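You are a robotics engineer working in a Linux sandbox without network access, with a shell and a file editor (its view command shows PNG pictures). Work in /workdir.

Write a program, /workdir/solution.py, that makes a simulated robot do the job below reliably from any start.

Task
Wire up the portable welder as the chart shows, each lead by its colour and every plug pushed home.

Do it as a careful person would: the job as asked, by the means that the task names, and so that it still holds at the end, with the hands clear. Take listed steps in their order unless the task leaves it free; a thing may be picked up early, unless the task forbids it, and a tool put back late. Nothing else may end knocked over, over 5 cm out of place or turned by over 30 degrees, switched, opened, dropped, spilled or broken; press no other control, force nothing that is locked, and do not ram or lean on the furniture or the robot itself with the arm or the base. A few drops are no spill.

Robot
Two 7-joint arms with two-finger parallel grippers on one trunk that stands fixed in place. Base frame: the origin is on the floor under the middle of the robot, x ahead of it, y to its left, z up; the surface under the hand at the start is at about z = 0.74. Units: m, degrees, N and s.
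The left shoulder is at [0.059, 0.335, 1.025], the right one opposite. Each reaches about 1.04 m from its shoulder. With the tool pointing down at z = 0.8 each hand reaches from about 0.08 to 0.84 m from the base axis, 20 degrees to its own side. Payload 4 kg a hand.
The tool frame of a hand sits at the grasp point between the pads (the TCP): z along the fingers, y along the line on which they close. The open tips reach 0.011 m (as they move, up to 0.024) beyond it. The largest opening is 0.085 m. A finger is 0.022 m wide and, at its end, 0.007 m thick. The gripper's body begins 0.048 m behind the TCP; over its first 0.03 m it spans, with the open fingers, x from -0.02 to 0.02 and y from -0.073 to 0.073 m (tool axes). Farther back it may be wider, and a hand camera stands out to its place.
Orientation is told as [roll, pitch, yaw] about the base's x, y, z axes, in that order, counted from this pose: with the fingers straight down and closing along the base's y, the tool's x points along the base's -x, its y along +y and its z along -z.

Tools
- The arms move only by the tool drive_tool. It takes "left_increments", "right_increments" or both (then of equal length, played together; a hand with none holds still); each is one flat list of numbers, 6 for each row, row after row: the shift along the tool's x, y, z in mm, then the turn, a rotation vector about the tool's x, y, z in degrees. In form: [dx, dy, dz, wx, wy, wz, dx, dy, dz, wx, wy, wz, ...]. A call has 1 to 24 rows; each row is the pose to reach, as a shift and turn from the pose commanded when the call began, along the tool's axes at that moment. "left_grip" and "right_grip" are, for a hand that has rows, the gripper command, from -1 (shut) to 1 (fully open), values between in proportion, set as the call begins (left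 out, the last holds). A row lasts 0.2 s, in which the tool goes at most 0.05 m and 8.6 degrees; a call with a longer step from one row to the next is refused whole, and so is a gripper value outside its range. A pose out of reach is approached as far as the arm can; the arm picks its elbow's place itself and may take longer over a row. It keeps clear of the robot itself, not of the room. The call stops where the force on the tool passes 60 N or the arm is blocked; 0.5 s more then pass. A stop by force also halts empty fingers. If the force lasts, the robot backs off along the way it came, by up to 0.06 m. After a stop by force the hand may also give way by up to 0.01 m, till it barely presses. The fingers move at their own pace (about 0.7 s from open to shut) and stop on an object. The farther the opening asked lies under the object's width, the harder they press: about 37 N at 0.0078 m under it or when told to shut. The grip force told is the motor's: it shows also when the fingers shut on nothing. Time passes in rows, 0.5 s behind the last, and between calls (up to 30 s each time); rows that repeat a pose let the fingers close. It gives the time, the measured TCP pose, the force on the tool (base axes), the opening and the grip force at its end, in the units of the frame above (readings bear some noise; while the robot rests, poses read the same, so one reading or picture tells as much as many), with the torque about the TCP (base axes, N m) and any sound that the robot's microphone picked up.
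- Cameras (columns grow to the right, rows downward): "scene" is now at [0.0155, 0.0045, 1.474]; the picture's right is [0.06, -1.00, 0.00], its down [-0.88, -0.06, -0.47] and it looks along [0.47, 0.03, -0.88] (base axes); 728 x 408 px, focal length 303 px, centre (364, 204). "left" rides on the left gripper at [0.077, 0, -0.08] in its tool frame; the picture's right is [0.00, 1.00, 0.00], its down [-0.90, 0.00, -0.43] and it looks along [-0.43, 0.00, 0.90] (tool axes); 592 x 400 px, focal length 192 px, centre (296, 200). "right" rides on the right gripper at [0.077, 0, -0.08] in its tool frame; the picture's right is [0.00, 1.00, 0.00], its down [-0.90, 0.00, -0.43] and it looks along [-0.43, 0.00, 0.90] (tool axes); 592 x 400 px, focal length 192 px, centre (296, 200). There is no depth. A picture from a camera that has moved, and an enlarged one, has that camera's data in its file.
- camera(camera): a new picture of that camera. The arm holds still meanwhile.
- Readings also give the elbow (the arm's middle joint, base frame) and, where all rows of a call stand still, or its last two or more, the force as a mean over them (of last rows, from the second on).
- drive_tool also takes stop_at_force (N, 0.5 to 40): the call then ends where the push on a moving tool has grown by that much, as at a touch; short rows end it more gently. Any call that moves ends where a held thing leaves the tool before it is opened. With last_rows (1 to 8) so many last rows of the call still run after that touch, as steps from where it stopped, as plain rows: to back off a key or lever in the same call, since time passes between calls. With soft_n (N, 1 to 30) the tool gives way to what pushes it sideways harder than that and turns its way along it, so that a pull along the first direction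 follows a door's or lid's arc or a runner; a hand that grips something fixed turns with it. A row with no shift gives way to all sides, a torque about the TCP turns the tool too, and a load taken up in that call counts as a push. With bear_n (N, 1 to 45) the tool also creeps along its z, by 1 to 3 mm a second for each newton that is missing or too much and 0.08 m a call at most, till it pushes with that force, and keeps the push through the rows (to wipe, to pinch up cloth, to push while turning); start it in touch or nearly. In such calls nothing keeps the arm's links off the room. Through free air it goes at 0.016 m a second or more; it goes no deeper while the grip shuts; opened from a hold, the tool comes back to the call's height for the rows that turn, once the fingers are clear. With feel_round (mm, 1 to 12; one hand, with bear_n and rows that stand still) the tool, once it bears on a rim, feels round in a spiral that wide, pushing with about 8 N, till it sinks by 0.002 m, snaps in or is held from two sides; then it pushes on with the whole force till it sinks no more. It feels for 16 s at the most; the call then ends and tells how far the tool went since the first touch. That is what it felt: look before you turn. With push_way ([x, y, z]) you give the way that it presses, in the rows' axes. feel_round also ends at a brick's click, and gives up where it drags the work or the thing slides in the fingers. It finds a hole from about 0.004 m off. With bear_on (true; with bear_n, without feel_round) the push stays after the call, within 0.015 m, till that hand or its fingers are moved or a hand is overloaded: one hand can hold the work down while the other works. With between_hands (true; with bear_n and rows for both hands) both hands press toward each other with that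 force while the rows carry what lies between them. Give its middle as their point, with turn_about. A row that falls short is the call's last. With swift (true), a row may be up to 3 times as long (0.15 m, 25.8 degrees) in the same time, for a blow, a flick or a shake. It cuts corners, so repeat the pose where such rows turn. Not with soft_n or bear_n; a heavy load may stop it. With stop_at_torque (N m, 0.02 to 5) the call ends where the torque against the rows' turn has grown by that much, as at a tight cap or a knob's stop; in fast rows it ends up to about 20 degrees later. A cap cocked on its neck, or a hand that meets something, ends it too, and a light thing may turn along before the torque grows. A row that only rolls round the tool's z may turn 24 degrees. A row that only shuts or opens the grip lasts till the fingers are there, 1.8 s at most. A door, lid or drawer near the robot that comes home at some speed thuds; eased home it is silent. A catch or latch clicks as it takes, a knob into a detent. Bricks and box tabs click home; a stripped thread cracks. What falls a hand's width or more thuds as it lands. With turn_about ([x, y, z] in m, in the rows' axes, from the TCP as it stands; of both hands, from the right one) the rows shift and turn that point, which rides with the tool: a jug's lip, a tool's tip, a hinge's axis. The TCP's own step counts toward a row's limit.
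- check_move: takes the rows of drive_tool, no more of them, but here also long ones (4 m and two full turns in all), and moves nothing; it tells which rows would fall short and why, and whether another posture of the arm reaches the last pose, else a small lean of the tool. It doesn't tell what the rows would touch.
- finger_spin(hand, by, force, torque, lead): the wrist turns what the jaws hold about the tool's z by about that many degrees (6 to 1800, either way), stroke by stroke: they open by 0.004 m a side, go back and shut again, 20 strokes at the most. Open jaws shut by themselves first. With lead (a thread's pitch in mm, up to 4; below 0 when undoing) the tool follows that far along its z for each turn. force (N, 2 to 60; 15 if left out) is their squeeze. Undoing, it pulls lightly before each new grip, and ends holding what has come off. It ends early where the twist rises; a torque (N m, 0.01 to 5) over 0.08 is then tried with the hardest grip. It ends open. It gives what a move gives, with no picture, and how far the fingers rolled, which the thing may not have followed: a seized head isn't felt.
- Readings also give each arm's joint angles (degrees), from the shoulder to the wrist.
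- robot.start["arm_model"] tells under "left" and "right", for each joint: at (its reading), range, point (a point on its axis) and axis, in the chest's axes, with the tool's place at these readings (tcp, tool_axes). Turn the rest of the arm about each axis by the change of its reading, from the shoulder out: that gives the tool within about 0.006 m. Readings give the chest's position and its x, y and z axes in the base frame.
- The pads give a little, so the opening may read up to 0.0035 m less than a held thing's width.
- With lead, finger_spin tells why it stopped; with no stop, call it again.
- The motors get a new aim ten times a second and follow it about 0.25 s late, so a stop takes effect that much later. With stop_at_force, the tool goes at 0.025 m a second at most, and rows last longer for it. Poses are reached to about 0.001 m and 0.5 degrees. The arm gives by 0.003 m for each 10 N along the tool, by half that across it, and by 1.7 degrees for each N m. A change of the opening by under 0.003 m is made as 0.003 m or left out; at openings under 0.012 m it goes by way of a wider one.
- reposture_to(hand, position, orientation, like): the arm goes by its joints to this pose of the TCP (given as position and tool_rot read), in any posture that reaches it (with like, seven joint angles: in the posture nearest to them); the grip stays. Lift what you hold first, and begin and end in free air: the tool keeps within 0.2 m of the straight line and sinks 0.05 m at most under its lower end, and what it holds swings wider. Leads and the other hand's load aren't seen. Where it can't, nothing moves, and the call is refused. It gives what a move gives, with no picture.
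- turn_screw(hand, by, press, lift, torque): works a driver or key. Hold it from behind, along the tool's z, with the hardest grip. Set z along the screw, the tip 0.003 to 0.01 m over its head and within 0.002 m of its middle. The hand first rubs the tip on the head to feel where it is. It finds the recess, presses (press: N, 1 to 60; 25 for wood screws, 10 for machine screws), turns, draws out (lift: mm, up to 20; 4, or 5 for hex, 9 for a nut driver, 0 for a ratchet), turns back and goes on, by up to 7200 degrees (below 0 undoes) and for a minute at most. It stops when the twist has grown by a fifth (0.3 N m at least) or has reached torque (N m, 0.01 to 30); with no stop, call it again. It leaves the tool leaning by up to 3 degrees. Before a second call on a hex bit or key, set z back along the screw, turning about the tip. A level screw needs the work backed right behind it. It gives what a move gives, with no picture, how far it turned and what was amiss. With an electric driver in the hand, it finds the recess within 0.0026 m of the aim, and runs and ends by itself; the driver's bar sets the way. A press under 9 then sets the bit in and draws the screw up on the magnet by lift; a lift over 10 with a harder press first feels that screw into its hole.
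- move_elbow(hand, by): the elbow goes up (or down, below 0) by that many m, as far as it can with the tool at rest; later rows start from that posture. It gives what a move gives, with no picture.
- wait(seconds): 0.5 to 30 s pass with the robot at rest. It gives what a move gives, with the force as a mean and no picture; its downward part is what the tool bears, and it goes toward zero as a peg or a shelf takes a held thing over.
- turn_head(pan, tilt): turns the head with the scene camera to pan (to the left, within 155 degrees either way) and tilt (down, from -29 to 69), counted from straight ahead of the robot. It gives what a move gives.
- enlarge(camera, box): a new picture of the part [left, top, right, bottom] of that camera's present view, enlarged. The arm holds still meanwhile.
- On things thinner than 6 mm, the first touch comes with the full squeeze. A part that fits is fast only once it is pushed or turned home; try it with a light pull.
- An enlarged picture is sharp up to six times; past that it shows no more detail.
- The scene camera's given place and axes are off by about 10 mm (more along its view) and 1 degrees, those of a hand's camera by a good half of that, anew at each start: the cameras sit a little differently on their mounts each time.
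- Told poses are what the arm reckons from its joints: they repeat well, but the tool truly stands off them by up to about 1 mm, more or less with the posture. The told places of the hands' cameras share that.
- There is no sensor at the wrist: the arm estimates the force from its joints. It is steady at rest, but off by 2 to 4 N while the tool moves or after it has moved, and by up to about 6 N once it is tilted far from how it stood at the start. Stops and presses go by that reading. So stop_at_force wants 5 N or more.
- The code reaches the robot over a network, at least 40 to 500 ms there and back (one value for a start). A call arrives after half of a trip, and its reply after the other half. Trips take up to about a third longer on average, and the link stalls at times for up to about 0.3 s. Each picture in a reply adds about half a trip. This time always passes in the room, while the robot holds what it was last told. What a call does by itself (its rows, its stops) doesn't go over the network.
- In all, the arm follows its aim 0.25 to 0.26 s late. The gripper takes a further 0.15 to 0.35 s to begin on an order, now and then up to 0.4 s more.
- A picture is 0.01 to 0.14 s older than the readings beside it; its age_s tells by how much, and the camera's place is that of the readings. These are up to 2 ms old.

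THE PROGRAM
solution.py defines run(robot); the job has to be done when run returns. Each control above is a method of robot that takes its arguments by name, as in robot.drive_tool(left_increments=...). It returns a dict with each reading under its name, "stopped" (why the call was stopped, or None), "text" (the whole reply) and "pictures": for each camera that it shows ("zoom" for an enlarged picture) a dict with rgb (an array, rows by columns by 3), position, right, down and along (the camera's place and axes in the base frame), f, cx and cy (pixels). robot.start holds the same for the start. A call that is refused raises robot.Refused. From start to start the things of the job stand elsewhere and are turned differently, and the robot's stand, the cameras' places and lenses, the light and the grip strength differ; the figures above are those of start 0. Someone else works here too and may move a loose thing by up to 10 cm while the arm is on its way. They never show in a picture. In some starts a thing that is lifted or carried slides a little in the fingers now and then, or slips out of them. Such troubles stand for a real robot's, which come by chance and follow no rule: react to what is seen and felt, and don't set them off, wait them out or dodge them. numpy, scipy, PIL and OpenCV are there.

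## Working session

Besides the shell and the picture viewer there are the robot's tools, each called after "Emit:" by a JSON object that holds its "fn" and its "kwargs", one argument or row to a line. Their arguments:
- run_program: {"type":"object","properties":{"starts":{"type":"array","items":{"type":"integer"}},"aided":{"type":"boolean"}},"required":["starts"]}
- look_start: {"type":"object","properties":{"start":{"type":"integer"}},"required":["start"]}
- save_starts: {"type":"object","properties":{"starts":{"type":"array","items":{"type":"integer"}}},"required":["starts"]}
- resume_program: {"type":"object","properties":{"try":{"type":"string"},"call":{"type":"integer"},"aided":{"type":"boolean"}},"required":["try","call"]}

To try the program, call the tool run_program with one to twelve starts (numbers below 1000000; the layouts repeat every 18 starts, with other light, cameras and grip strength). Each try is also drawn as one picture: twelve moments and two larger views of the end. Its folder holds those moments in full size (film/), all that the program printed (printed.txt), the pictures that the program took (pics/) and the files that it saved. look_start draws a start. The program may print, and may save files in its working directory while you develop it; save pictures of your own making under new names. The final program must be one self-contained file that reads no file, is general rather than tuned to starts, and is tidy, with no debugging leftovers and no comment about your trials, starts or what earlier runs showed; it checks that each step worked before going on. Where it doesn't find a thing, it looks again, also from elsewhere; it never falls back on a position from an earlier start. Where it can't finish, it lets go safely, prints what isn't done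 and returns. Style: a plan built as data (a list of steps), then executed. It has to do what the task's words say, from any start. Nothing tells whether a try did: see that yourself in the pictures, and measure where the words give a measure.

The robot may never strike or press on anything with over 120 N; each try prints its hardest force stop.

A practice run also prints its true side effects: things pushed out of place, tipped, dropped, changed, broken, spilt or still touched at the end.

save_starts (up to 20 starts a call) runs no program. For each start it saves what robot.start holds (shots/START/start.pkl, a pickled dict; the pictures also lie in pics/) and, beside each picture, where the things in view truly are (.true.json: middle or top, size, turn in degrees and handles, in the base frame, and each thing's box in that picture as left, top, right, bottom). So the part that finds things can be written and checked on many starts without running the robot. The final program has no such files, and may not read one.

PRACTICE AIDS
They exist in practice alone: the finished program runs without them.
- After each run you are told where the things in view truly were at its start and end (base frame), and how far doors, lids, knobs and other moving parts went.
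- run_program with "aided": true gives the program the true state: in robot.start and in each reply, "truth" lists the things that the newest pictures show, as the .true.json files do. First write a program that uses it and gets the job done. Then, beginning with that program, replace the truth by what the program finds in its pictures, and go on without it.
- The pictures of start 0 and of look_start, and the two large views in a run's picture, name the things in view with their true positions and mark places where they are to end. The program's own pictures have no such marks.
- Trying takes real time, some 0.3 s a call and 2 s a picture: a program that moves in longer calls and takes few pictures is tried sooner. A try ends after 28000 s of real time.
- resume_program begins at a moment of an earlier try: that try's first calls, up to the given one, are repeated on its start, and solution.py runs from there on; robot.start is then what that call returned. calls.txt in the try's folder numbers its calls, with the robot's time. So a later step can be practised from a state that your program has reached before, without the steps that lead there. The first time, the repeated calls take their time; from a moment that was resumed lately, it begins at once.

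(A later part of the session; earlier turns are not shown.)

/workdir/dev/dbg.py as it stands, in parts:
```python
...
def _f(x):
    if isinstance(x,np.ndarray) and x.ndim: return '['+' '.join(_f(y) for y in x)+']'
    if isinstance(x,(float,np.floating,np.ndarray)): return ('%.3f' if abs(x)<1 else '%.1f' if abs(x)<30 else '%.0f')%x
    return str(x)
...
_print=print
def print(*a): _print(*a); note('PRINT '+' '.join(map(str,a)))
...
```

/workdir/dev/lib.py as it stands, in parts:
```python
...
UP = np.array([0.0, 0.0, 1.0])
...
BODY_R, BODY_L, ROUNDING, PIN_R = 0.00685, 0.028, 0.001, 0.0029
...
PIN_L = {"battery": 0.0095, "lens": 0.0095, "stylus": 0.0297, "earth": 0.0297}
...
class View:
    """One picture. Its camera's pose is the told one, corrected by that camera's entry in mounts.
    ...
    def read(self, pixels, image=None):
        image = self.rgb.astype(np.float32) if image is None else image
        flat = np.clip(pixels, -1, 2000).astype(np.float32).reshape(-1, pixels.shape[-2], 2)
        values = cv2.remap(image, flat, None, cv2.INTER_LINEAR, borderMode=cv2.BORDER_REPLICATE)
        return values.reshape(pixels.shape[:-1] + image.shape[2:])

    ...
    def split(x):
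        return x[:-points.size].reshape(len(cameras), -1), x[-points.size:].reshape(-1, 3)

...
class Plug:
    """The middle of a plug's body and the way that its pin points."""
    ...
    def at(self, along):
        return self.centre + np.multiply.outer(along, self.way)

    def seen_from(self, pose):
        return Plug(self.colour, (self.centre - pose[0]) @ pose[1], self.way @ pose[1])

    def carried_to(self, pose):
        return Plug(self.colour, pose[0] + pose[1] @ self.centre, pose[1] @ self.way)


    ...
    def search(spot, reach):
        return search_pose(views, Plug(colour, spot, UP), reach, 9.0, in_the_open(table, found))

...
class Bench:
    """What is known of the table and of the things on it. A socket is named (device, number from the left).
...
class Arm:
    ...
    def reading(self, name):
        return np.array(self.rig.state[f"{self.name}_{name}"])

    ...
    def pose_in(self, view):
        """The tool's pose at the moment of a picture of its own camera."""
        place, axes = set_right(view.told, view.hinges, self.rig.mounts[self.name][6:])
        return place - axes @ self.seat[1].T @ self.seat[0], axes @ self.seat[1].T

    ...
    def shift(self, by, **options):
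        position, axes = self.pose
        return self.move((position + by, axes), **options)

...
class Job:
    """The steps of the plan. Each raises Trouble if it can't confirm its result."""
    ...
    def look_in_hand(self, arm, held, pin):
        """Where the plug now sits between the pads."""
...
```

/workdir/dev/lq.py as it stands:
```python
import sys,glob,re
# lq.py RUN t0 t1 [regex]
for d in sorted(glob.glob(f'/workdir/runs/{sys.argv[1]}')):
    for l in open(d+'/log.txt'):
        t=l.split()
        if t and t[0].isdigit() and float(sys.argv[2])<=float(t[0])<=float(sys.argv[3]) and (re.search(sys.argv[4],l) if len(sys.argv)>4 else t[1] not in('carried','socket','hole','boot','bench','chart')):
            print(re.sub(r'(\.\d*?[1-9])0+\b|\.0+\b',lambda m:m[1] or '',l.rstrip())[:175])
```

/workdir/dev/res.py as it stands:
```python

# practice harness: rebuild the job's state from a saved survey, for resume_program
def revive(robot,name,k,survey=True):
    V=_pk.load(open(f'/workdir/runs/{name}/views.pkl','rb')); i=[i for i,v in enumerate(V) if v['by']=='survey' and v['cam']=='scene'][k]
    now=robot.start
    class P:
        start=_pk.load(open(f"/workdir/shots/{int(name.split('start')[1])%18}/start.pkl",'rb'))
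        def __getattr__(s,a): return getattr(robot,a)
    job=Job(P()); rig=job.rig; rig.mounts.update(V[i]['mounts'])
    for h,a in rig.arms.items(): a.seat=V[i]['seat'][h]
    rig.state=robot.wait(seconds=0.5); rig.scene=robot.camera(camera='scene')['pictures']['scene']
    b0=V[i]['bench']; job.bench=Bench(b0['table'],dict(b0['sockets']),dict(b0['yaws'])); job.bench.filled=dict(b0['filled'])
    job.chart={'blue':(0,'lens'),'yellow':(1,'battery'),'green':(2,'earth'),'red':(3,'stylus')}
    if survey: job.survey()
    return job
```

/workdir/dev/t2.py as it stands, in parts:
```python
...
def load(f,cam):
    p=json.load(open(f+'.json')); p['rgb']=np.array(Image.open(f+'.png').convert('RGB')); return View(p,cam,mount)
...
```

View /workdir/v/a.png

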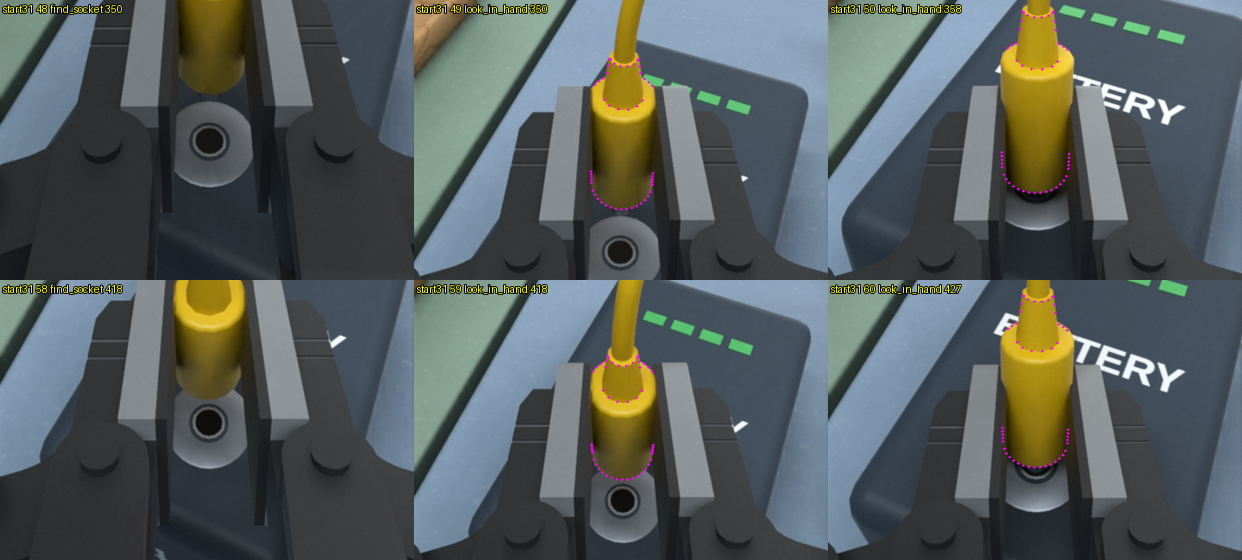

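```bash
cd /workdir/dev; cat > t51.py <<'E'
import sys,glob,re
for d in sorted(glob.glob('/workdir/runs/'+sys.argv[1])):
    L=open(d+'/log.txt').read().split('\n'); sock=None
    for i,l in enumerate(L):
        t=l.split()
        if len(t)<2: continue
        if t[1]=='route': sock=re.search(r'socket=(\(.*?\)|None)',l)[1]; arm=t[2][4]; first=True
        if t[1]=='grip': gf=l.split('force=')[1]
        if t[1]=='held': held=re.search(r'at=(\[.*?\])',l)[1]+' sl'+re.search(r'slant=(\S+)',l)[1]; first=True
        if t[1]=='press' and first and ('battery' in sock or 'lens' in sock or "'welder', 0" in sock or "'welder', 1" in sock):
            first=False
            if 'n=26' in l: print(d[-7:],t[0],arm,sock[2:5]+sock[-2],gf,held,re.sub(r'(\.\d*?[1-9])0+\b|\.0+\b',lambda m:m[1] or '',l.split('n=26 ')[1])[:80])
E
python3 t51.py '048*'
```

```text
start26 283 r wel1 23.5 [-3.4 -0.343 22.2] sl79 heard=['snap'] went=[0.207 1.8 -19.9] F=[-7.7 -5.2 20.6] st=
start26 360 r bat0 23.0 [-4.1 -0.326 19.2] sl78 heard=['snap'] went=[0.092 1.1 -14.8] F=[-8.2 -10.9 26.5] st=
start26 432 r wel0 23.0 [-5.3 -0.283 21.3] sl78 heard=['snap'] went=[-0.002 1.6 -15.7] F=[-6.6 -6.8 25.4] st=
start26 522 r len0 22.6 [-5.4 -0.317 17.8] sl79 heard=['snap'] went=[-0.503 1 -13.9] F=[-10 -8.5 25.7] st=
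start31 284 r wel1 29.3 [-4.8 -0.351 20.1] sl80 heard=['snap'] went=[0.6 -0.08 -17.8] F=[-7.5 -1.1 24.7] st=
start31 356 r bat0 28.8 [-3.7 -0.308 21.0] sl81 heard=[] went=[3.9 1.2 -21.6] F=[-3.1 -4.1 21.7] st=
start31 425 r bat0 28.8 [-3.5 -0.339 20.4] sl70 heard=[] went=[3.2 2 -21.2] F=[-4.4 -5.4 23.4] st=
start31 493 r bat0 28.8 [-4.1 -0.319 22.4] sl78 heard=[] went=[4.5 2.3 -21.8] F=[-2.7 -5.5 20.4] st=
start31 663 r bat0 28.9 [-3.9 -0.360 18.7] sl79 heard=[] went=[6.3 2.9 -14.6] F=[2.7 -1.1 22.5] st=
start31 734 r bat0 25.5 [-4.7 -0.296 19.4] sl78 heard=[] went=[3.4 3.4 -21.9] F=[-2.5 -3.6 21.5] st=
start31 993 r wel0 28.8 [-4.7 -0.328 22.2] sl82 heard=['snap'] went=[2 -0.377 -22.2] F=[-4.4 -2.8 23] st=
start31 1083 r len0 28.7 [-5.0 -0.356 19.8] sl81 heard=['snap'] went=[1.9 0.722 -20] F=[-5.8 -5.9 23.8] st=
start31 1156 r bat0 28.8 [-4.5 -0.333 16.3] sl77 heard=['snap'] went=[0.898 1.8 -18.6] F=[-6.7 -9.5 22.8] st=
start32 128 r bat0 45 [-5.2 -0.025 20.9] sl78 heard=[] went=[0.996 -0.491 -9.4] F=[-10.2 -7 25.4] st=
start32 146 r bat0 45 [-4.5 -0.014 20.4] sl85 heard=['snap'] went=[-0.806 -1.6 -13.4] F=[-1.6 1.9 2.9] st=): it sank and bears
start32 212 l wel1 45 [-5.6 0.913 24.4] sl73 heard=['snap'] went=[0.007 -2.5 -15.7] F=[-7.2 0.6 25.9] st=
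start32 594 l wel0 45 [-3.9 0.981 21.0] sl78 heard=['snap'] went=[-0.296 -2.6 -15.4] F=[-8.1 -1.8 26.2] st=
start32 675 r len0 45 [-6.5 0.015 17.5] sl82 heard=['snap'] went=[-0.202 -1.1 -14.8] F=[-6.8 -2.2 25.3] st=
start36 294 r bat0 33 [-4.6 -0.027 22.2] sl77 heard=['snap'] went=[0.202 0.581 -13.8] F=[-7.4 -9.3 25.4] st=
start36 372 r wel1 33 [-5.3 -0.097 25.1] sl78 heard=['snap'] went=[0.997 -0.612 -21.2] F=[-7.2 -3.8 23.1] st=
start36 679 r wel0 33 [3.3 -0.323 20.0] sl43 heard=[] went=[8.1 -0.104 -15.2] F=[7.7 -2.7 26] st=
start36 750 r wel0 33 [-5.8 -0.025 18.0] sl79 heard=['snap'] went=[0.698 0.388 -16.3] F=[-6.1 -3.4 25.5] st=
start36 898 r len0 33 [-4.4 -0.064 21.6] sl77 heard=['snap'] went=[0.098 0.184 -14.5] F=[-7.3 -5.9 25.6] st=
start37 292 r wel1 24.1 [-5.6 -0.198 21.2] sl79 heard=['snap'] went=[-0.099 0.188 -17.2] F=[-5 -2.3 24.5] st=
start37 352 r bat0 23.6 [-5.3 -0.164 20.1] sl78 heard=[] went=[4 0.892 -6.6] F=[3 -5.3 24.9] st=
start37 383 r bat0 23.6 [-4.4 -0.188 20.5] sl92 heard=[] went=[-10 3.1 -11.8] F=[5.1 -8.4 7.9] st=
start37 528 r wel0 23.7 [-5.5 -0.131 20.9] sl79 heard=['snap'] went=[-0.999 -0.111 -15.1] F=[-3.7 -4.4 25] st=
start37 607 r len0 23.6 [-6.2 -0.149 21.0] sl79 heard=['snap'] went=[-0.895 0.086 -16.1] F=[-5.3 -5.8 25.9] st=
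```

```bash
cd /workdir/dev; cat p4.py
```

```text
# ---------------------------------------------------------------- planning

def hand_balls(opening):
    """Balls that cover the hand in its tool frame: their middles and radii. The first 12 are the fingers."""
    w = opening / 2
    fours = [(0.007, w + 0.0035, 0.020, 0.004), (0.005, w + 0.0065, 0.009, 0.007), (0.005, w + 0.008, -0.004, 0.008),
             (0.008, w + 0.018, -0.022, 0.012), (0.005, w + 0.028, -0.043, 0.015), (0.004, 0.048, -0.066, 0.016)]
    balls = [(a * x, b * y, z, r) for x, y, z, r in fours for a in (-1, 1) for b in (-1, 1)]
    balls += [(x, b * y, z, r) for b in (-1, 1)
              for x, y, z, r in ((-0.04, 0.012, -0.102, 0.016), (-0.04, 0.012, -0.125, 0.016), (0.055, 0.025, -0.16, 0.025))]
    balls += [(0.075, 0, -0.095, 0.024), (0, 0, -0.09, 0.04)] + [(0, 0, z, 0.047) for z in (-0.13, -0.18, -0.23, -0.28)]
    return np.array(balls)[:, :3], np.array(balls)[:, 3]


def hand_room(bench, poses, opening, but=None):
    """The least gap, over the poses, between the hand and the things on the bench."""
    middles, radii = hand_balls(opening)
    points = np.array([position + middles @ axes.T for position, axes in poses])
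    return min((bench.room(points, but) - radii).min(), (points[:, 12:, 2] - radii[12:]).min() - bench.table)


def backed_off(pose, by):
    return pose[0] - by * pose[1][:, 2], pose[1]


def raised(pose, by):
    return pose[0] + by * UP, pose[1]


@dataclass
class Grasp:
    """How the open hand stands round a piece of a lead before it shuts.

    The piece is the plug or its cord, a length away from it, as it will lie between the shut pads.
    With a sense of -1 the piece's way points back along the lead.
    """
    plug: Plug
    piece: Plug
    style: tuple
    pose: tuple
    opening: float
    to_table: bool
    cost: float
    length: float = 0.0
    sense: int = 1


def grip_axes(way, slant, roll):
    """The tool's axes with the fingers at that angle to way, rolled round it from above; and the side they come to."""
    first, second = across(way)
    inward, slant = np.cos(rad(roll)) * second + np.sin(rad(roll)) * first, rad(slant)
    x, z = np.cos(slant) * inward - np.sin(slant) * way, np.sin(slant) * inward + np.cos(slant) * way
    return np.stack([x, np.cross(z, x), z], 1), inward


def make_grasp(bench, plug, style, piece=None, length=0.0, sense=1):
    """The grasp of that style on the plug or, just to pull it elsewhere, on a piece of the lead; None if it has no room.

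    A style is the angle from the fingers to the piece's way, the roll round that way, the opening and the skew.
    """
    slant, roll, opening, skew = style
    (piece, ahead), radius = (piece, 0.013) if piece else (plug, 0.007), CORD_R if length else BODY_R
    turned = Plug(plug.colour, piece.centre, turn(UP * rad(skew)) @ piece.way * sense)
    axes, inward = grip_axes(turned.way, slant, roll)
    tips = np.array([(a * PAD_HALF, b * (opening / 2 + 0.007), PAD_END) for a in (-1, 1) for b in (-1, 1)]) @ axes.T
    position = turned.at(ahead - tips[0] @ turned.way) + inward * (0.010 - tips[2] @ inward)
    sunk = bench.table + 0.0008 - (position + tips)[:, 2].min()
    lift = max(sunk, 0) / max(-inward[2], 0.05)
    if axes[2, 2] > -0.25 or abs(axes[2, 1]) > 0.8 or lift > 0.010 - 0.44 * radius:
        return None
    pose = (position - inward * lift, axes)
    room = hand_room(bench, [backed_off(pose, by) for by in (0, 0.015, 0.03, 0.06)], opening, None if length else plug)
    if room < 0.002:
        return None
    own = finely(bench.cords.get(plug.colour, []))
    cords = np.r_[bench.other_cords(plug.colour), own[np.linalg.norm(np.cross(own - piece.centre, piece.way), axis=1) > 0.008]]
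    cords = np.abs((cords - pose[0]) @ axes - [0, 0, PAD_END - 0.02])
    caught = np.clip((np.array([PAD_HALF + 0.004, opening / 2 + 0.010, 0.024]) - cords).min(1) / 0.004, 0, 1)
    cost = (abs(slant - 78) / 25 + np.degrees(abs(np.arcsin(axes[2, 1]))) / 30 + abs(0.03 - opening) * 60 + abs(skew) / 80
            + min(max(lift - 0.004, 0) * 500, 1.5) + max(0.01 - room, 0) * 150 + 3 * caught.max(initial=0)
            + 2 * sum(np.linalg.norm(piece.centre - place) < 0.008 for place in bench.failures))
    return Grasp(plug, turned, style, pose, opening, sunk > 0, cost, length, sense)


def best_grasps(grasps):
    return sorted((grasp for grasp in grasps if grasp), key=lambda grasp: grasp.cost)


def grasps_for(bench, plug):
    """The grasps in which the plug can be seen well and pushed home."""
    return best_grasps(make_grasp(bench, plug, style) for style in product((78, 70), ROLLS, (0.03, 0.022), (0,)))


def pinches_for(bench, plug, cord):
    """The grasps, on the plug or on its cord, that will do to pull it elsewhere.

    A hand that comes in low and askew needs less room beside a device; its pads then turn the piece to them.
    """
    pieces = [(0.0, plug)] + [(k * CORD_STEP, Plug(plug.colour, cord[k], unit(cord[k - 1] - cord[k + 1])))
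                              for k in range(5, min(len(cord) - 1, 36), 2)]
    (middle, yaw), grasps = bench.row(), []
    for (length, piece), sense in product(pieces, (1, -1)):
        styles = list(product((90, 70, 50), ROLLS, (0.03,) if length else (0.03, 0.022), (0,)))
        styles += [(slant, 0, (0.018 if length else 0.028) + 0.012 * abs(np.tan(rad(skew))), skew)
                   for skew in (25, -25, 40, -40, 52, -52) for slant in (60, 45)]
        for grasp in best_grasps(make_grasp(bench, plug, style, piece, length, sense) for style in styles)[:1 if length else 3]:
            grasp.cost += 0.5 * bool(length) + 30 * length + 40 * max((piece.centre - middle) @ level(yaw), 0)
            grasps.append(grasp)
    return best_grasps(grasps)


def upright(way):
    """The least turn that points way straight down."""
    return unit(np.cross(way, -UP)) * np.arccos(np.clip(-way[2], -1, 1))


def holding(held, centre, axes):
    """The tool's pose with these axes that has the held plug's middle at centre."""
    return centre - axes @ held.centre, axes


def lifted_pose(bench, grasp, socket):
    """Where the hand goes with the plug that it has taken: straight up, or high over the lead's other end.

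    The latter lifts the cord off any plugs that it may lie behind, round which it would come taut.
    """
    plug = grasp.plug
    ends = [bench.sockets[other] for other, colour in bench.filled.items() if colour == plug.colour]
    posts = [bench.sockets[other] for other, colour in bench.filled.items() if colour != plug.colour]
    for end, post in product(ends, posts):
        if (post - end) @ (bench.sockets[socket] - end) < 0 and (plug.centre - post)[:2] @ unit((post - end)[:2]) > -0.03:
            out = unit(unit((plug.centre - end) * [1, 1, 0]) - level(bench.row()[1]))
            return holding(plug.seen_from(grasp.pose), end + 0.32 * UP + 0.15 * out, grasp.pose[1])
    return raised(grasp.pose, LIFT)


def closing_poses(held, start, end):
    """From the lookout to a pose over the socket: the plug comes in from the front and rights itself on the way."""
    axes = start[1] @ turn(Rot.from_matrix(start[1].T @ end[1]).as_rotvec() / 2)
    centre = held.carried_to(end).centre - 0.03 * unit(end[1][:, 2] * [1, 1, 0])
    centre[2] = (centre[2] + held.carried_to(start).centre[2]) / 2
    return [holding(held, centre, axes), end]


def carry_poses(bench, start, held, socket, pin, style):
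    """The way from start to a lookout before the socket, and three more poses from there until the plug is home.

    A style is the azimuth in which the fingers point at the end, the whole turns added, how late the hand
    pitches and the extra height. At the lookout the hand is still tipped down, which keeps the wrist off the trunk.
    """
    heading, turns, late, extra = style
    place, stood = bench.sockets[socket], turn(upright(start[1] @ held.way)) @ start[1]
    yaw = (heading - np.arctan2(stood[1, 2], stood[0, 2]) + np.pi) % (2 * np.pi) - np.pi
    yaw -= turns * 2 * np.pi * np.sign(yaw)
    pitch = Rot.from_matrix(turn(rad(30) * level(heading - yaw + np.pi / 2)) @ stood @ start[1].T).as_rotvec()
    begin, over = held.carried_to(start).centre, place + UP * (BODY_L / 2 + pin + 0.025)
    lookout = over - 0.06 * level(heading) + 0.05 * np.sign(begin[1] - place[1]) * level(heading + np.pi / 2)
    lookout[2] = max(lookout[2], bench.table + 0.10) + extra / 2
    poses = [holding(held, begin + t * (lookout - begin) + UP * extra * np.sin(np.pi * t),
                     turn(UP * yaw * t) @ turn(pitch * t ** late) @ start[1]) for t in np.linspace(0, 1, 15)[1:]]
    over, home = (holding(held, centre, turn(UP * yaw) @ stood) for centre in (over, place + UP * BODY_L / 2))
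    return poses + closing_poses(held, poses[-1], over) + [home]


def carry_options(bench, start, held, socket, pin):
    """The ways to the socket on which the hand and the plug meet nothing: a list of (cost, poses)."""
    options = []
    for offset, whole, late in product((0, 12, -12, 24, -24, 38, -38, 55, -55, 70, -70), (0, 1), (1, 4)):
        for extra in (0.0, 0.04, 0.09):
            poses = carry_poses(bench, start, held, socket, pin, (bench.yaws[socket[0]] + rad(offset), whole, late, extra))
            room = hand_room(bench, [backed_off(poses[-1], by) for by in (0, 0.02, 0.05)], 0.024)
            if room < 0.001:
                break
            tips = np.array([held.carried_to(pose).at(BODY_L / 2 + pin) for pose in poses[:-1]])
            if min(hand_room(bench, poses[2:-1], 0.014), bench.room(tips).min()) > 0.012:
                options.append((abs(offset) / 60 + 1.5 * whole + 8 * extra + max(0.004 - room, 0) * 200, [start] + poses))
                break
    return options


def laying_points(centres, ways, length):
    """Where a cord is held, that far from a plug: with the plug hanging over its place, and with it laid there."""
    return (centres - ways * min(length, 0.03) + UP * (0.035 + 0.85 * length),
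            centres - ways * min(length, 0.03 + 0.3 * length) + UP * 0.7 * max(length - 0.06, 0))


def laying_poses(bench, grasp, centre, way):
    """Lift what is gripped till the plug hangs over its new place, and lay that down."""
    held = grasp.piece.seen_from(grasp.pose)
    slope = rad(np.clip(600 * (grasp.length - 0.04), 0, 50))
    axes, _ = grip_axes((np.cos(slope) * way - np.sin(slope) * UP) * grasp.sense, grasp.style[0], 0)
    over, end = laying_points(centre, way, grasp.length)
    drawn = grasp.piece.centre - 0.025 * grasp.pose[1][:, 2]
    lifted = drawn + 0.2 * (over - drawn)
    lifted[2] = max(drawn[2], over[2])
    spin = Rot.from_matrix(axes @ grasp.pose[1].T).as_rotvec()
    poses = [holding(held, drawn, grasp.pose[1])]
    poses += [holding(held, lifted + t * (over - lifted), turn(spin * t) @ grasp.pose[1]) for t in np.linspace(0, 1, 6)]
    last = holding(held, end, axes)
    last = raised(last, max(bench.table + 0.003 - PAD_END * axes[2, 2] + PAD_HALF * abs(axes[2, 0]) - last[0][2], 0))
    return poses + [raised(last, 0.01), last]


def laying_options(bench, grasp):
    """The ways to bring the plug, by that grasp, to a free place before the devices: a list of (cost, poses)."""
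    plug, length, (middle, yaw) = grasp.plug, grasp.length, bench.row()
    out, aside, azimuth = np.array(list(product(np.arange(0.10, 0.181, 0.016), np.arange(-0.24, 0.25, 0.02), rad(np.arange(0, 360, 30))))).T
    centres = middle + UP * BODY_R - np.outer(out, level(yaw)) + np.outer(aside, level(yaw + np.pi / 2))
    ways = np.array([level(yaw + angle) for angle in azimuth])
    spots = centres[:, None] + np.array([-0.02, 0, 0.02])[:, None] * ways[:, None]
    others = [other.at(np.arange(-0.06, 0.045, 0.01)) for other in bench.loose if other is not plug]
    gap = cdist(spots.reshape(-1, 3), np.concatenate([bench.other_cords(plug.colour)] + others)).min(1, initial=1).reshape(-1, 3).min(1)
    cramped = np.maximum(0.08 + 0.15 * length - bench.device_room(spots).min(1), 0)
    swing = np.arccos(np.clip(ways @ grasp.piece.way * grasp.sense, -1, 1))
    travel = np.linalg.norm(centres - plug.centre, axis=1)
    idle = (travel < 0.025) & (ways @ plug.way > 0.8)
    costs = (25 * np.maximum(0.045 - gap, 0) + 150 * np.maximum(0.03 - gap, 0) + 70 * cramped
             + 1.5 * np.maximum(np.cos(azimuth), 0) + 10 * travel + 0.6 * swing + 3 * idle)
    holds = np.array(laying_points(centres, ways, length))
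    costs[(middle - holds[1]) @ level(yaw) > 0.19] = np.inf
    for socket in (socket for socket, colour in bench.filled.items() if colour == plug.colour):
        spans = holds - bench.sockets[socket] - UP * (BODY_L + BOOT_L)
        taut = np.linalg.norm(spans, axis=-1).max(0) > 0.8 * (CORD_L - length) - 0.02
        costs += np.where(taut, np.inf, (1 - (unit(spans[1] * [1, 1, 0]) * ways).sum(1)) * min(0.3 + 7 * length, 1))
    options = []
    for k in np.argsort(costs)[:60]:
        if np.isfinite(costs[k]) and len(options) < 8:
            poses = laying_poses(bench, grasp, centres[k], ways[k])
            if min(hand_room(bench, poses, 0.014, plug), hand_room(bench, poses[-1:], 0.03, plug)) > 0.002:
                options.append((costs[k], poses))
    return options


def strain(arm, bench, postures, routes):
    """Follow routes of equal length, each from its own posture. Gives a cost for each, infinite where one fails."""
    positions, axes = (np.array([[pose[k] for pose in route] for route in routes]) for k in (0, 1))
    q, cost, other = postures, np.zeros(len(routes)), arm.shoulder[:2] * [1, -1]
    for step in range(positions.shape[1]):
        last, (q, miss, joints) = q, arm.chain.solve(q, positions[:, step], axes[:, step], rounds=4)
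        limbs = np.concatenate([np.linspace(joints[:, a], joints[:, b], 4, axis=1) for a, b in ((2, 3), (3, 5), (5, 6))], 1)
        gaps = [np.linalg.norm(limbs[..., :2], axis=-1) - 0.08, bench.room(limbs) - 0.06, limbs[..., 2] - bench.table - 0.06,
                np.linalg.norm(limbs[..., :2] - other, axis=-1) - 0.12]
        gap, margin = np.min(gaps, axis=(0, 2)), arm.chain.margin(q)
        here = (np.maximum(18 - margin, 0) / 8 + np.maximum(0.05 - gap, 0) * 30
                + np.maximum(np.degrees(np.abs(q - last)).max(1) - 45, 0) / 20 + np.maximum(1.15 - joints[:, 3, 2], 0) * 5)
        cost = np.maximum(cost, np.where((miss > 0.003) | (margin < 3) | (gap < 0), np.inf, here))
    return cost


def entry_pose(arm, bench, grasp):
    """High over the plug, or as near to that as the arm easily reaches: there it may change its posture."""
    position, axes = backed_off(grasp.pose, 0.06)
    position = np.array([min(position[0], bench.middle("welder")[0] - 0.05), position[1], bench.table + 0.32])
    away = (position - arm.shoulder) * [1, 1, 0]
    position -= unit(away) * max(np.linalg.norm(away) - 0.56, 0)
    return position, turn(upright(axes[:, 2])) @ axes


def postures_at(arm, pose):
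    """A few elbow-up postures in which the arm reaches the pose."""
    bearing = arm.side * np.degrees(np.arctan2(*(pose[0] - arm.shoulder)[1::-1]))
    seeds = rad([[-bearing - swivel / 2, 25, swivel, 90, 0, 70, roll]
                 for swivel in (-110, -75, -40, 0, 40, 75, 110) for roll in (-120, 0, 120)])
    q, miss, _ = arm.chain.solve(seeds, *pose)
    kept = []
    for posture in q[(miss < 0.001) & (arm.chain.margin(q) > 5)]:
        if all(np.abs(posture - other).max() > rad(15) for other in kept):
            kept.append(posture)
    return kept


@dataclass
class Route:
    """One arm's whole way with one plug, from the entry pose on: to a socket or, with none, to a better place."""
    cost: float
    arm: object
    posture: np.ndarray
    entry: tuple
    grasp: Grasp
    socket: tuple
    picking: list
    carrying: list


def routes_for(arms, bench, grasp, socket, options, cost=0.0):
    routes, lifting = [], between(grasp.pose, options[0][1][0], 0.12, 90)[:-1] if options else []
    for arm in arms:
        entry = entry_pose(arm, bench, grasp)
        picking = between(entry, backed_off(grasp.pose, 0.06), 0.15, 90) + [grasp.pose] + lifting
        tried = [Route(cost + grasp.cost + more, arm, posture, entry, grasp, socket, picking, poses)
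                 for posture in postures_at(arm, entry) for more, poses in options]
        if tried:
            strains = strain(arm, bench, np.array([r.posture for r in tried]), [picking + r.carrying for r in tried])
            for route, more in zip(tried, strains):
                route.cost += more
            routes += [route for route in tried if np.isfinite(route.cost)]
    return routes


def plugging_routes(arms, bench, plugs, sockets, pin):
    """The routes that take one of the plugs to one of the sockets. A plug close to a device had better go first."""
    routes = []
    for plug in plugs:
        cramped = sum(max(0.08 - bench.device_room(other.centre), 0) for other in plugs if other is not plug)
        for grasp, socket in product(grasps_for(bench, plug)[:2], sockets):
            options = carry_options(bench, lifted_pose(bench, grasp, socket), plug.seen_from(grasp.pose), socket, pin)
            distance = np.linalg.norm(bench.sockets[socket] - plug.centre)
            routes += routes_for(arms, bench, grasp, socket, options, 8 * distance + 120 * cramped)
    return routes


def fetching_routes(arms, bench, plugs):
    routes = []
    for plug in plugs:
        cord = min(bench.cords[plug.colour], key=lambda points: np.linalg.norm(points[0] - plug.centre))
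        choices = (routes_for(arms, bench, grasp, None, laying_options(bench, grasp)) for grasp in pinches_for(bench, plug, cord)[:16])
        routes += sum(islice(filter(None, choices), 5), [])
    return routes


def sweeping_routes(arms, bench, socket, costs):
    """The routes on which the fingers come down astride a standing plug and slide past it toward one of the BEARINGS."""
    plug, routes = bench.seated(socket, bench.filled[socket]), []
    for k, turned in product(np.argsort(costs), (0, 180)):
        axes, middle = tool_axes(np.degrees(BEARINGS[k]) + turned), bench.sockets[socket] + UP * PAD_END
        start, end = ((middle + (edge - PAD_HALF) * level(BEARINGS[k]), axes) for edge in (-0.009, 0.015))
        poses = [end, raised(end, 0.02), (middle + UP * BODY_L, axes)]
        if len(routes) < 40 and hand_room(bench, [raised(pose, 0.005) for pose in [start] + poses], 0.02) > 0:
            routes += routes_for(arms, bench, Grasp(plug, plug, (), start, 0.02, True, costs[k]), socket, [(0.0, poses)])
    return routes
```

```bash
cd /workdir/dev; for s in 31 32 37 36; do echo $s; grep -n "bear_n" ../runs/048_start$s/calls.txt | grep -v "soft_n" | grep -v feel_round | cut -c1-70 | tr '\n' ';'; echo; done; grep -n "" ../runs/048_start31/calls.txt | sed -n 1,3p | cut -c1-200;  awk '$1>340 && $1<400' ../runs/048_start37/calls.log | cut -c1-200; python3 lq.py 048_start37 345 400 .
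```

```text
31

32

37

36

1:1 1.7 s drive_tool
2:2 3.9 s drive_tool
3:3 16.2 s reposture_to
344.4 carry drive r n16 cmd=[1 80 2.3] got=[1 80 2.0] F=[5.1, 0.0, -0.3] T=[-0.06, 0.55, 0.11] w=14.0 p=[0.519 0.215 0.858] q=[60 52 -9.4 82 80 45 -115]  
346.9 find_socket drive r n8 cmd=[43 60 -17.3] got=[43 61 -17.0] F=[5.7, -0.2, 1.7] T=[-0.1, 0.57, 0.15] w=14.0 p=[0.562 0.276 0.841] q=[73 72 7.4 72 104 58 -146]  
349.0 line_up drive r n5 cmd=[0.8 -0.7 -14.8] got=[1.5 -0.9 -14.5] F=[4.9, -1.4, 1.6] T=[-0.04, 0.6, 0.35] w=14.0 p=[0.564 0.275 0.827] q=[73 73 7.3 71 104 57 -147]  
351.9 press drive r n12 cmd=[0.0 0.0 0.0] got=[4.0 0.9 -6.6] F=[3.0, -5.3, 24.9] T=[-0.39, 0.16, 0.24] w=13.7 p=[0.568 0.276 0.820] q=[73 76 8.1 69 104 59 -148]  
353.7 press drive r n6 cmd=[0.0 0.0 0.0] got=[0.2 -0.3 -2.3] F=[7.0, -0.4, 3.3] T=[-0.01, 0.11, 0.21] w=13.7 p=[0.568 0.275 0.818] q=[72 74 6.9 70 104 57 -147]  
356.6 push_in drive r n7 cmd=[0.0 0.0 40] got=[-2.5 -0.3 36] F=[5.0, -0.3, -1.2] T=[-0.06, 0.17, 0.02] w=13.7 p=[0.565 0.275 0.854] q=[72 69 6.4 72 102 56 -144]  
361.1 carry drive r n16 cmd=[-67 39 -1.6] got=[-67 38 -1.7] F=[5.0, -1.0, 2.2] T=[0.0, 0.68, 0.16] w=13.7 p=[0.498 0.313 0.852] q=[72 65 -4.2 66 85 55 -122]  
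363.7 find_socket drive r n8 cmd=[63 -39 -18.0] got=[63 -38 -18.5] F=[6.5, -0.4, -0.2] T=[-0.1, 0.16, 0.26] w=13.7 p=[0.561 0.275 0.834] q=[77 82 13.7 67 107 68 -155]  
365.8 line_up drive r n5 cmd=[-1.0 -1.1 -12.0] got=[0.2 -1.3 -11.7] F=[5.2, -0.1, 0.8] T=[-0.14, 0.25, 0.36] w=13.7 p=[0.561 0.274 0.822] q=[77 83 13.6 66 107 68 -156]  
383.1 press drive r n2 cmd=[0.0 0.0 0.0] got=[-10.0 3.1 -11.8] F=[5.1, -8.4, 7.9] T=[-0.25, -0.2, 0.08] w=13.7 p=[0.551 0.277 0.810] q=[78 85 13.6 65 107 70 -156]  
386.1 press drive r n12 cmd=[0.0 0.0 0.0] got=[1.2 0.5 -5.4] F=[1.7, -14.6, 26.1] T=[-0.36, -0.15, 0.03] w=14.0 p=[0.553 0.277 0.805] q=[78 87 13.9 62 106 71 -156] snap 
387.9 press drive r n6 cmd=[0.0 0.0 0.0] got=[0.3 -0.7 0.9] F=[10.0, 1.7, 9.3] T=[-0.1, -0.07, -0.22] w=14.0 p=[0.553 0.277 0.806] q=[77 85 13.8 66 108 69 -159]  
389.7 press_shoulder drive r n2 cmd=[0.0 0.0 0.0] got=[0.0 -0.0 0.0] F=[6.9, 1.6, 0.8] T=[-0.08, 0.23, -0.03] w=23.5 p=[0.553 0.277 0.806] q=[77 85 13.8 66 108 69 -159]  
391.3 settle drive r n5 cmd=[8.5 -3.0 27.9] got=[5.4 -2.9 18.8] F=[6.0, -0.5, 1.1] T=[-0.07, 0.44, 0.26] w=23.5 p=[0.558 0.274 0.824] q=[77 81 13.6 69 109 67 -159]  
392.4 settle drive r n3 cmd=[3.1 -0.1 9.1] got=[3.2 0.0 9.5] F=[5.8, 1.7, -1.7] T=[-0.15, -0.05, -0.18] w=23.5 p=[0.562 0.274 0.834] q=[77 81 14.3 69 109 68 -160]  
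393.8 press_shoulder drive r n2 cmd=[0.0 0.0 0.0] got=[-0.7 1.0 0.5] F=[3.8, 1.8, 0.5] T=[-0.1, -0.05, 0.08] w=6.4 p=[0.561 0.275 0.834] q=[77 81 14.2 69 109 68 -160]  
396.8 press drive r n12 cmd=[0.0 0.0 0.0] got=[1.8 2.9 -5.9] F=[2.1, -0.5, 34.0] T=[-0.22, 0.01, 0.19] w=8.1 p=[0.563 0.278 0.828] q=[77 82 14.8 69 112 68 -164]  
398.6 press drive r n6 cmd=[0.0 0.0 0.0] got=[-1.4 -2.0 0.9] F=[5.6, 3.6, 2.6] T=[0.0, 0.14, 0.28] w=8.1 p=[0.561 0.276 0.829] q=[76 80 14.2 72 112 65 -163]  
347 hole #55 off=[0.513 0.683 -0.007] miss=0.08
347 held #56 at=[-5.3 -0.164 20.1] by=[0.478 -0.028 -0.485] slant=78 wy=-0 support=0.75
352 press n=26 heard=[] went=[4 0.892 -6.6] F=[3 -5.3 24.9] st=
354 press n=3.6 heard=[] went=[0.19 -0.293 -2.3] F=[7 -0.4 3.3] st=
354 held #57 at=[-3.3 -0.185 19.3] by=[1.9 -0.021 -0.778] slant=91 wy=0.002 support=0.653
354 no snap depth=2.2 lean=14.4
357 held #58 at=[-3.4 -0.158 19.3] by=[2.3 -0.022 -1.3] slant=91 wy=0.003 support=0.667
361 carried q=[72 65 -4.2 66 85 55 -122] F=[5 -1 2.2]
361 held #59 at=[-3.8 -0.154 19.7] by=[-0.407 0.004 0.465] slant=92 wy=0.002 support=0.61
361 socket #60 off=[0.188 -0.435 0]
364 hole #61 off=[-0.554 -0.239 1.1] miss=0.014
364 held #62 at=[-4.4 -0.188 20.5] by=[-0.583 -0.033 0.737] slant=92 wy=0.001 support=0.675
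383 press n=26 heard=[] went=[-10 3.1 -11.8] F=[5.1 -8.4 7.9] st=
386 press n=26 heard=['snap'] went=[1.2 0.489 -5.4] F=[1.7 -14.6 26.1] st=
388 press n=8 heard=['snap'] went=[0.286 -0.684 0.901] F=[10 1.7 9.3] st=
394 boot proud=5 width=6.4
397 press n=34 heard=['snap'] went=[1.8 2.9 -5.9] F=[2.1 -0.5 34] st=
399 press n=2.5 heard=['snap'] went=[-1.4 -2 0.902] F=[5.6 3.6 2.6] st=
399 seated top=0.261 sprang=0.902 width=8.1
```

```bash
cd /workdir/dev; cat > cases.py <<'E'
import sys,re,glob
# cases.py RUN t : number of the last line_up call before time t
d='/workdir/runs/'+sys.argv[1]
for t in map(float,sys.argv[2:]):
    tl=[float(l.split()[0]) for l in open(d+'/calls.log') if l.split()[1]=='line_up' and float(l.split()[0])<t][-1]
    n=[l for l in open(d+'/calls.txt') if abs(float(l.split()[1])-tl)<0.12 and 'drive' in l]
    print(sys.argv[1],t,tl,n[0].split()[0])
E
python3 cases.py 048_start31 356 425 663; python3 cases.py 048_start32 128;  python3 cases.py 048_start37 352;  python3 cases.py 048_start36 679
cat >> res.py <<'E'

def at_press(robot,name):
    """state right after line_up of that run (resumed there)"""
    V=_pk.load(open(f'/workdir/runs/{name}/views.pkl','rb')); now=robot.start['time_s']
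    v=[v for v in V if v['by']=='look_in_hand' and v['t']<now+0.05][-1]
    class P:
        start=_pk.load(open(f"/workdir/shots/{int(name.split('start')[1])%18}/start.pkl",'rb'))
        def __getattr__(s,a): return getattr(robot,a)
    job=Job(P()); rig=job.rig; rig.mounts.update(v['mounts'])
    for h,a in rig.arms.items(): a.seat=v['seat'][h]
    rig.state=robot.start
    b0=v['bench']; job.bench=Bench(b0['table'],dict(b0['sockets']),dict(b0['yaws'])); job.bench.filled=dict(b0['filled'])
    job.chart={'blue':(0,'lens'),'yellow':(1,'battery'),'green':(2,'earth'),'red':(3,'stylus')}
    arm=rig.arms[v['cam']]; w=View(v,v['cam'],rig.mounts,v['hinges'])
    held=Plug(*v['show'][0][1]).seen_from(arm.pose_in(w))
    socket=min(job.bench.sockets,key=lambda s:np.linalg.norm(job.bench.sockets[s]-held.carried_to(arm.pose).centre))
    return job,arm,held,socket,PIN_L[job.chart[held.colour][1]]
E
cat > x10.py <<'E'
RUNS={31:'048_start31',32:'048_start32',37:'048_start37',36:'048_start36'}
def _run(robot):
    job,arm,held,socket,pin=at_press(robot,NAME)
    place=job.bench.sockets[socket]; free=arm.reading('ft_force')
    def tell(tag):
        p=held.carried_to(arm.pose)
        _print(tag,'centre',_f(np.round(1000*(p.centre-place)[:2],1)),'tip',_f(np.round(1000*(p.at(BODY_L/2+pin)-place),1)),'F',_f(arm.reading('ft_force')-free),job.rig.heard.split())
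    tell('start')
    for k in range(14):
        off=(place-held.carried_to(arm.pose).centre)*[1,1,0]
        arm.shift(off-UP*(0.002 if k else 0.003))
        tell(k)
        if job.rig.snapped or (arm.reading('ft_force')-free)[2]>28: break
    held=job.look_in_hand(arm,held,pin); tell('seen'); _print(np.degrees(np.arccos(-held.carried_to(arm.pose).way[2])))
E
mkx(){ cat lib.py dbg.py res.py $1 > ../solution.py; echo "NAME='$2'" >> ../solution.py; }; declare -f mkx > mkx.sh; mkx x10.py 048_start31
```

```text
048_start31 356.0 352.8 164
048_start31 425.0 421.3 197
048_start31 663.0 659.5 303
048_start32 128.0 124.7 61
048_start37 352.0 349.0 185
048_start36 679.0 676.0 280
```

Emit:
{"fn": "resume_program", "kwargs": {
  "try": "048_start31",
  "call": 164
}}

```text
start 31: the program ran to its end; ended at 371 s after 13 calls; force stops 0; side effects: pw yellow lead a is still touched; picture: runs/049_start31/film.png
truly, at the start (base frame, m): yellow lead middle [0.271, 0.183, 0.742]; yellow plug middle [0.293, 0.061, 0.747], turned 19.0 degrees; yellow plug middle [0.331, 0.075, 0.747], turned 19.0 degrees; blue lead middle [0.396, -0.242, 0.743]; blue plug middle [0.414, -0.119, 0.747], turned 169.0 degrees; blue plug middle [0.452, -0.131, 0.747], turned -154.0 degrees; red lead middle [0.424, 0.194, 0.743]; red plug middle [0.386, 0.07, 0.747], turned 165.0 degrees; red plug middle [0.424, 0.057, 0.747], turned -23.0 degrees; green lead middle [0.279, -0.152, 0.742]; green plug middle [0.314, -0.022, 0.747], turned 157.0 degrees; green plug middle [0.351, -0.038, 0.747], turned 157.0 degrees; stylus stand middle [0.541, -0.141, 0.797], turned -96.0 degrees; portable welder middle [0.532, 0.019, 0.776], turned -96.0 degrees; earth block middle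 [0.516, -0.245, 0.76], turned -83.0 degrees; battery pack middle [0.507, 0.286, 0.765], turned -97.0 degrees
truly, at the end (base frame, m): yellow lead middle [0.544, 0.172, 0.85]; yellow plug middle [0.478, 0.29, 0.804], turned -47.0 degrees; yellow plug middle [0.512, 0.042, 0.826], turned -39.0 degrees; blue lead middle [0.396, -0.242, 0.743]; blue plug middle [0.415, -0.119, 0.747], turned -21.0 degrees; blue plug middle [0.452, -0.131, 0.747], turned -163.0 degrees; red lead middle [0.424, 0.193, 0.743]; red plug middle [0.386, 0.07, 0.747], turned 170.0 degrees; red plug middle [0.424, 0.057, 0.747], turned -23.0 degrees; green lead middle [0.557, -0.123, 0.841]; green plug middle [0.486, -0.248, 0.784], turned -175.0 degrees; green plug middle [0.508, 0.0, 0.816], turned -142.0 degrees; battery pack middle [0.507, 0.286, 0.765], turned -97.0 degrees; lens stand middle [0.553, 0.17, 0.795], turned -90.0 degrees; wooden tray middle [0.46, 0.515, 0.749], turned -90.0 degrees; purple cloth middle [0.459, 0.519, 0.753], its own corners [[0.333, 0.609, 0.746], [0.332, 0.423, 0.748], [0.604, 0.449, 0.746], [0.597, 0.606, 0.746]], 64% lying open
truly, parts that move: pink mailer left inner wall turns from 90 (shut) to 0 (open) degrees: 0 at the start, 0 to 0 on the way, 0 at the end; pink mailer left wall top turns from 90 (shut) to 0 (open) degrees: 0 at the start, 0 to 0 on the way, 0 at the end; pink mailer left front ear turns from 90 (shut) to 0 (open) degrees: -0 at the start, -0 to -0 on the way, -0 at the end; pink mailer left outer wall turns from 90 (shut) to 0 (open) degrees: -0 at the start, -0 to -0 on the way, -0 at the end
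start centre [-0.400 0.300] tip [-0.300 0.200 4.1] F [0.000 0.000 0.000] []
0 centre [0.900 -0.500] tip [1.0 -0.600 1.5] F [-0.400 0.100 -1.6] []
1 centre [-0.600 0.300] tip [-0.600 0.200 0.100] F [-0.900 0.200 1.1] []
2 centre [-0.600 0.300] tip [-0.600 0.200 -0.700] F [-2.6 -0.500 2.3] []
3 centre [-0.600 0.200] tip [-0.500 0.200 -1.6] F [-2.2 -0.100 3.3] []
4 centre [-0.600 0.200] tip [-0.500 0.300 -2.1] F [-4.1 -1.5 6.5] []
5 centre [-0.400 0.300] tip [-0.200 0.400 -2.2] F [-5.6 -2.3 8.2] []
6 centre [-0.100 0.700] tip [0.100 0.800 -3.6] F [-5.7 -3.0 8.5] []
7 centre [0.000 0.700] tip [0.300 0.800 -4.0] F [-6.0 -2.3 9.9] []
8 centre [0.000 0.300] tip [0.300 0.500 -4.5] F [-6.1 -1.8 11.5] []
9 centre [0.200 0.500] tip [0.600 0.800 -4.9] F [-7.0 -2.0 13.2] []
10 centre [0.200 0.400] tip [0.600 0.800 -5.2] F [-5.8 -0.300 13.8] []
11 centre [-0.100 0.500] tip [0.400 0.800 -9.1] F [-5.0 0.300 11.0] ['snap']
seen centre [0.800 0.700] tip [-0.200 0.300 -10.4] F [-5.0 0.300 11.0] ['snap']
2.6594278505009985
```

```bash
cd /workdir/dev; cat > x10.py <<'E'
def _run(robot):
    NAME={353:'048_start31',660:'048_start31',125:'048_start32',349:'048_start37',676:'048_start36'}[round(robot.start['time_s'])]
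    job,arm,held,socket,pin=at_press(robot,NAME)
    place=job.bench.sockets[socket]; free=arm.reading('ft_force')
    def tell(tag):
        p=held.carried_to(arm.pose)
        _print(tag,*np.round(1000*(p.centre-place)[:2],1),'z',round(1000*(p.at(BODY_L/2+pin)-place)[2],1),'F',*np.round(arm.reading('ft_force')-free).astype(int),*job.rig.heard.split(),end=' | ')
    tell('start')
    for k in range(16):
        off=(place-held.carried_to(arm.pose).centre)*[1,1,0]
        arm.shift(off*(0.6 if k<2 else 1)-UP*0.0025)
        tell(k)
        if job.rig.snapped or (arm.reading('ft_force')-free)[2]>28: break
    held=job.look_in_hand(arm,held,pin); tell('seen'); _print(np.degrees(np.arccos(-held.carried_to(arm.pose).way[2])))
E
cat lib.py dbg.py res.py x10.py > ../solution.py
```

```text
(no output)
```

Emit:
{"fn": "resume_program", "kwargs": {
  "try": "048_start37",
  "call": 185
}}

```text
start 37: the program ran to its end; ended at 368 s after 17 calls; force stops 0; side effects: pw yellow lead a is still touched; picture: runs/050_start37/film.png
truly, at the start (base frame, m): yellow lead middle [0.339, 0.277, 0.743]; yellow plug middle [0.344, 0.153, 0.747], turned -158.0 degrees; yellow plug middle [0.383, 0.161, 0.747], turned -156.0 degrees; blue lead middle [0.46, -0.207, 0.743]; blue plug middle [0.435, -0.085, 0.747], turned -65.0 degrees; blue plug middle [0.475, -0.084, 0.747], turned -139.0 degrees; red lead middle [0.442, 0.293, 0.743]; red plug middle [0.468, 0.161, 0.747], turned -150.0 degrees; red plug middle [0.506, 0.174, 0.747], turned 7.0 degrees; green lead middle [0.41, -0.106, 0.743]; green plug middle [0.428, 0.008, 0.747], turned 1.0 degrees; green plug middle [0.467, 0.013, 0.747], turned -7.0 degrees; stylus stand middle [0.597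, -0.143, 0.797], turned -93.0 degrees; earth block middle [0.586, -0.249, 0.76], turned -81.0 degrees; portable welder middle [0.577, 0.019, 0.776], turned -85.0 degrees; round tin middle [0.605, -0.395, 0.748], turned -90.0 degrees
truly, at the end (base frame, m): yellow lead middle [0.621, 0.14, 0.864]; yellow plug middle [0.583, 0.278, 0.808], turned -54.0 degrees; yellow plug middle [0.553, 0.037, 0.826], turned -30.0 degrees; blue lead middle [0.466, -0.206, 0.743]; blue plug middle [0.461, -0.083, 0.747], turned -179.0 degrees; blue plug middle [0.476, -0.084, 0.747], turned -20.0 degrees; red lead middle [0.442, 0.293, 0.743]; red plug middle [0.469, 0.161, 0.747], turned -160.0 degrees; red plug middle [0.506, 0.174, 0.747], turned 8.0 degrees; green lead middle [0.599, -0.148, 0.829]; green plug middle [0.556, -0.254, 0.784], turned 166.0 degrees; green plug middle [0.557, -0.004, 0.816], turned -150.0 degrees; battery pack middle [0.61, 0.283, 0.765], turned -80.0 degrees; lens stand middle [0.602, 0.18, 0.795], turned -83.0 degrees; wooden tray middle [0.51, 0.515, 0.749], turned -90.0 degrees; purple cloth middle [0.509, 0.519, 0.753], its own corners [[0.383, 0.609, 0.746], [0.382, 0.423, 0.748], [0.653, 0.45, 0.746], [0.646, 0.606, 0.746]], 64% lying open
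truly, parts that move: pink mailer left inner wall turns from 90 (shut) to 0 (open) degrees: 0 at the start, 0 to 0 on the way, 0 at the end; pink mailer left front ear turns from 90 (shut) to 0 (open) degrees: -0 at the start, -0 to -0 on the way, -0 at the end; pink mailer left wall top turns from 90 (shut) to 0 (open) degrees: 0 at the start, 0 to 0 on the way, 0 at the end; pink mailer left outer wall turns from 90 (shut) to 0 (open) degrees: -0 at the start, -0 to -0 on the way, -0 at the end
start 0.8 -0.2 z 4.3 F 0 0 0 | 0 -0.6 -0.1 z 1.7 F 0 2 -2 | 1 0.4 -0.1 z 0.0 F -1 1 2 | 2 0.2 -0.0 z -0.2 F -2 0 4 | 3 -0.0 -0.1 z -0.2 F -3 0 8 | 4 0.0 -0.1 z -0.2 F -4 -1 10 | 5 -0.3 0.1 z -0.0 F -5 -3 13 | 6 -0.1 0.0 z -0.1 F -5 -4 15 | 7 0.1 -0.2 z -3.9 F -5 -3 12 | 8 0.1 -0.1 z -4.2 F -7 -5 15 | 9 0.4 -0.1 z -4.5 F -7 -6 17 | 10 0.8 -0.1 z -4.8 F -7 -7 20 | 11 1.3 -0.1 z -5.2 F -6 -7 21 | 12 1.5 -0.2 z -5.3 F -3 -7 23 | 13 1.3 0.1 z -5.6 F -3 -7 24 | 14 1.4 0.0 z -5.9 F 0 -6 25 | 15 1.4 -0.2 z -7.6 F 1 -5 27 | seen 1.3 -0.2 z -5.1 F 1 -5 27 | 6.657544114950011
```

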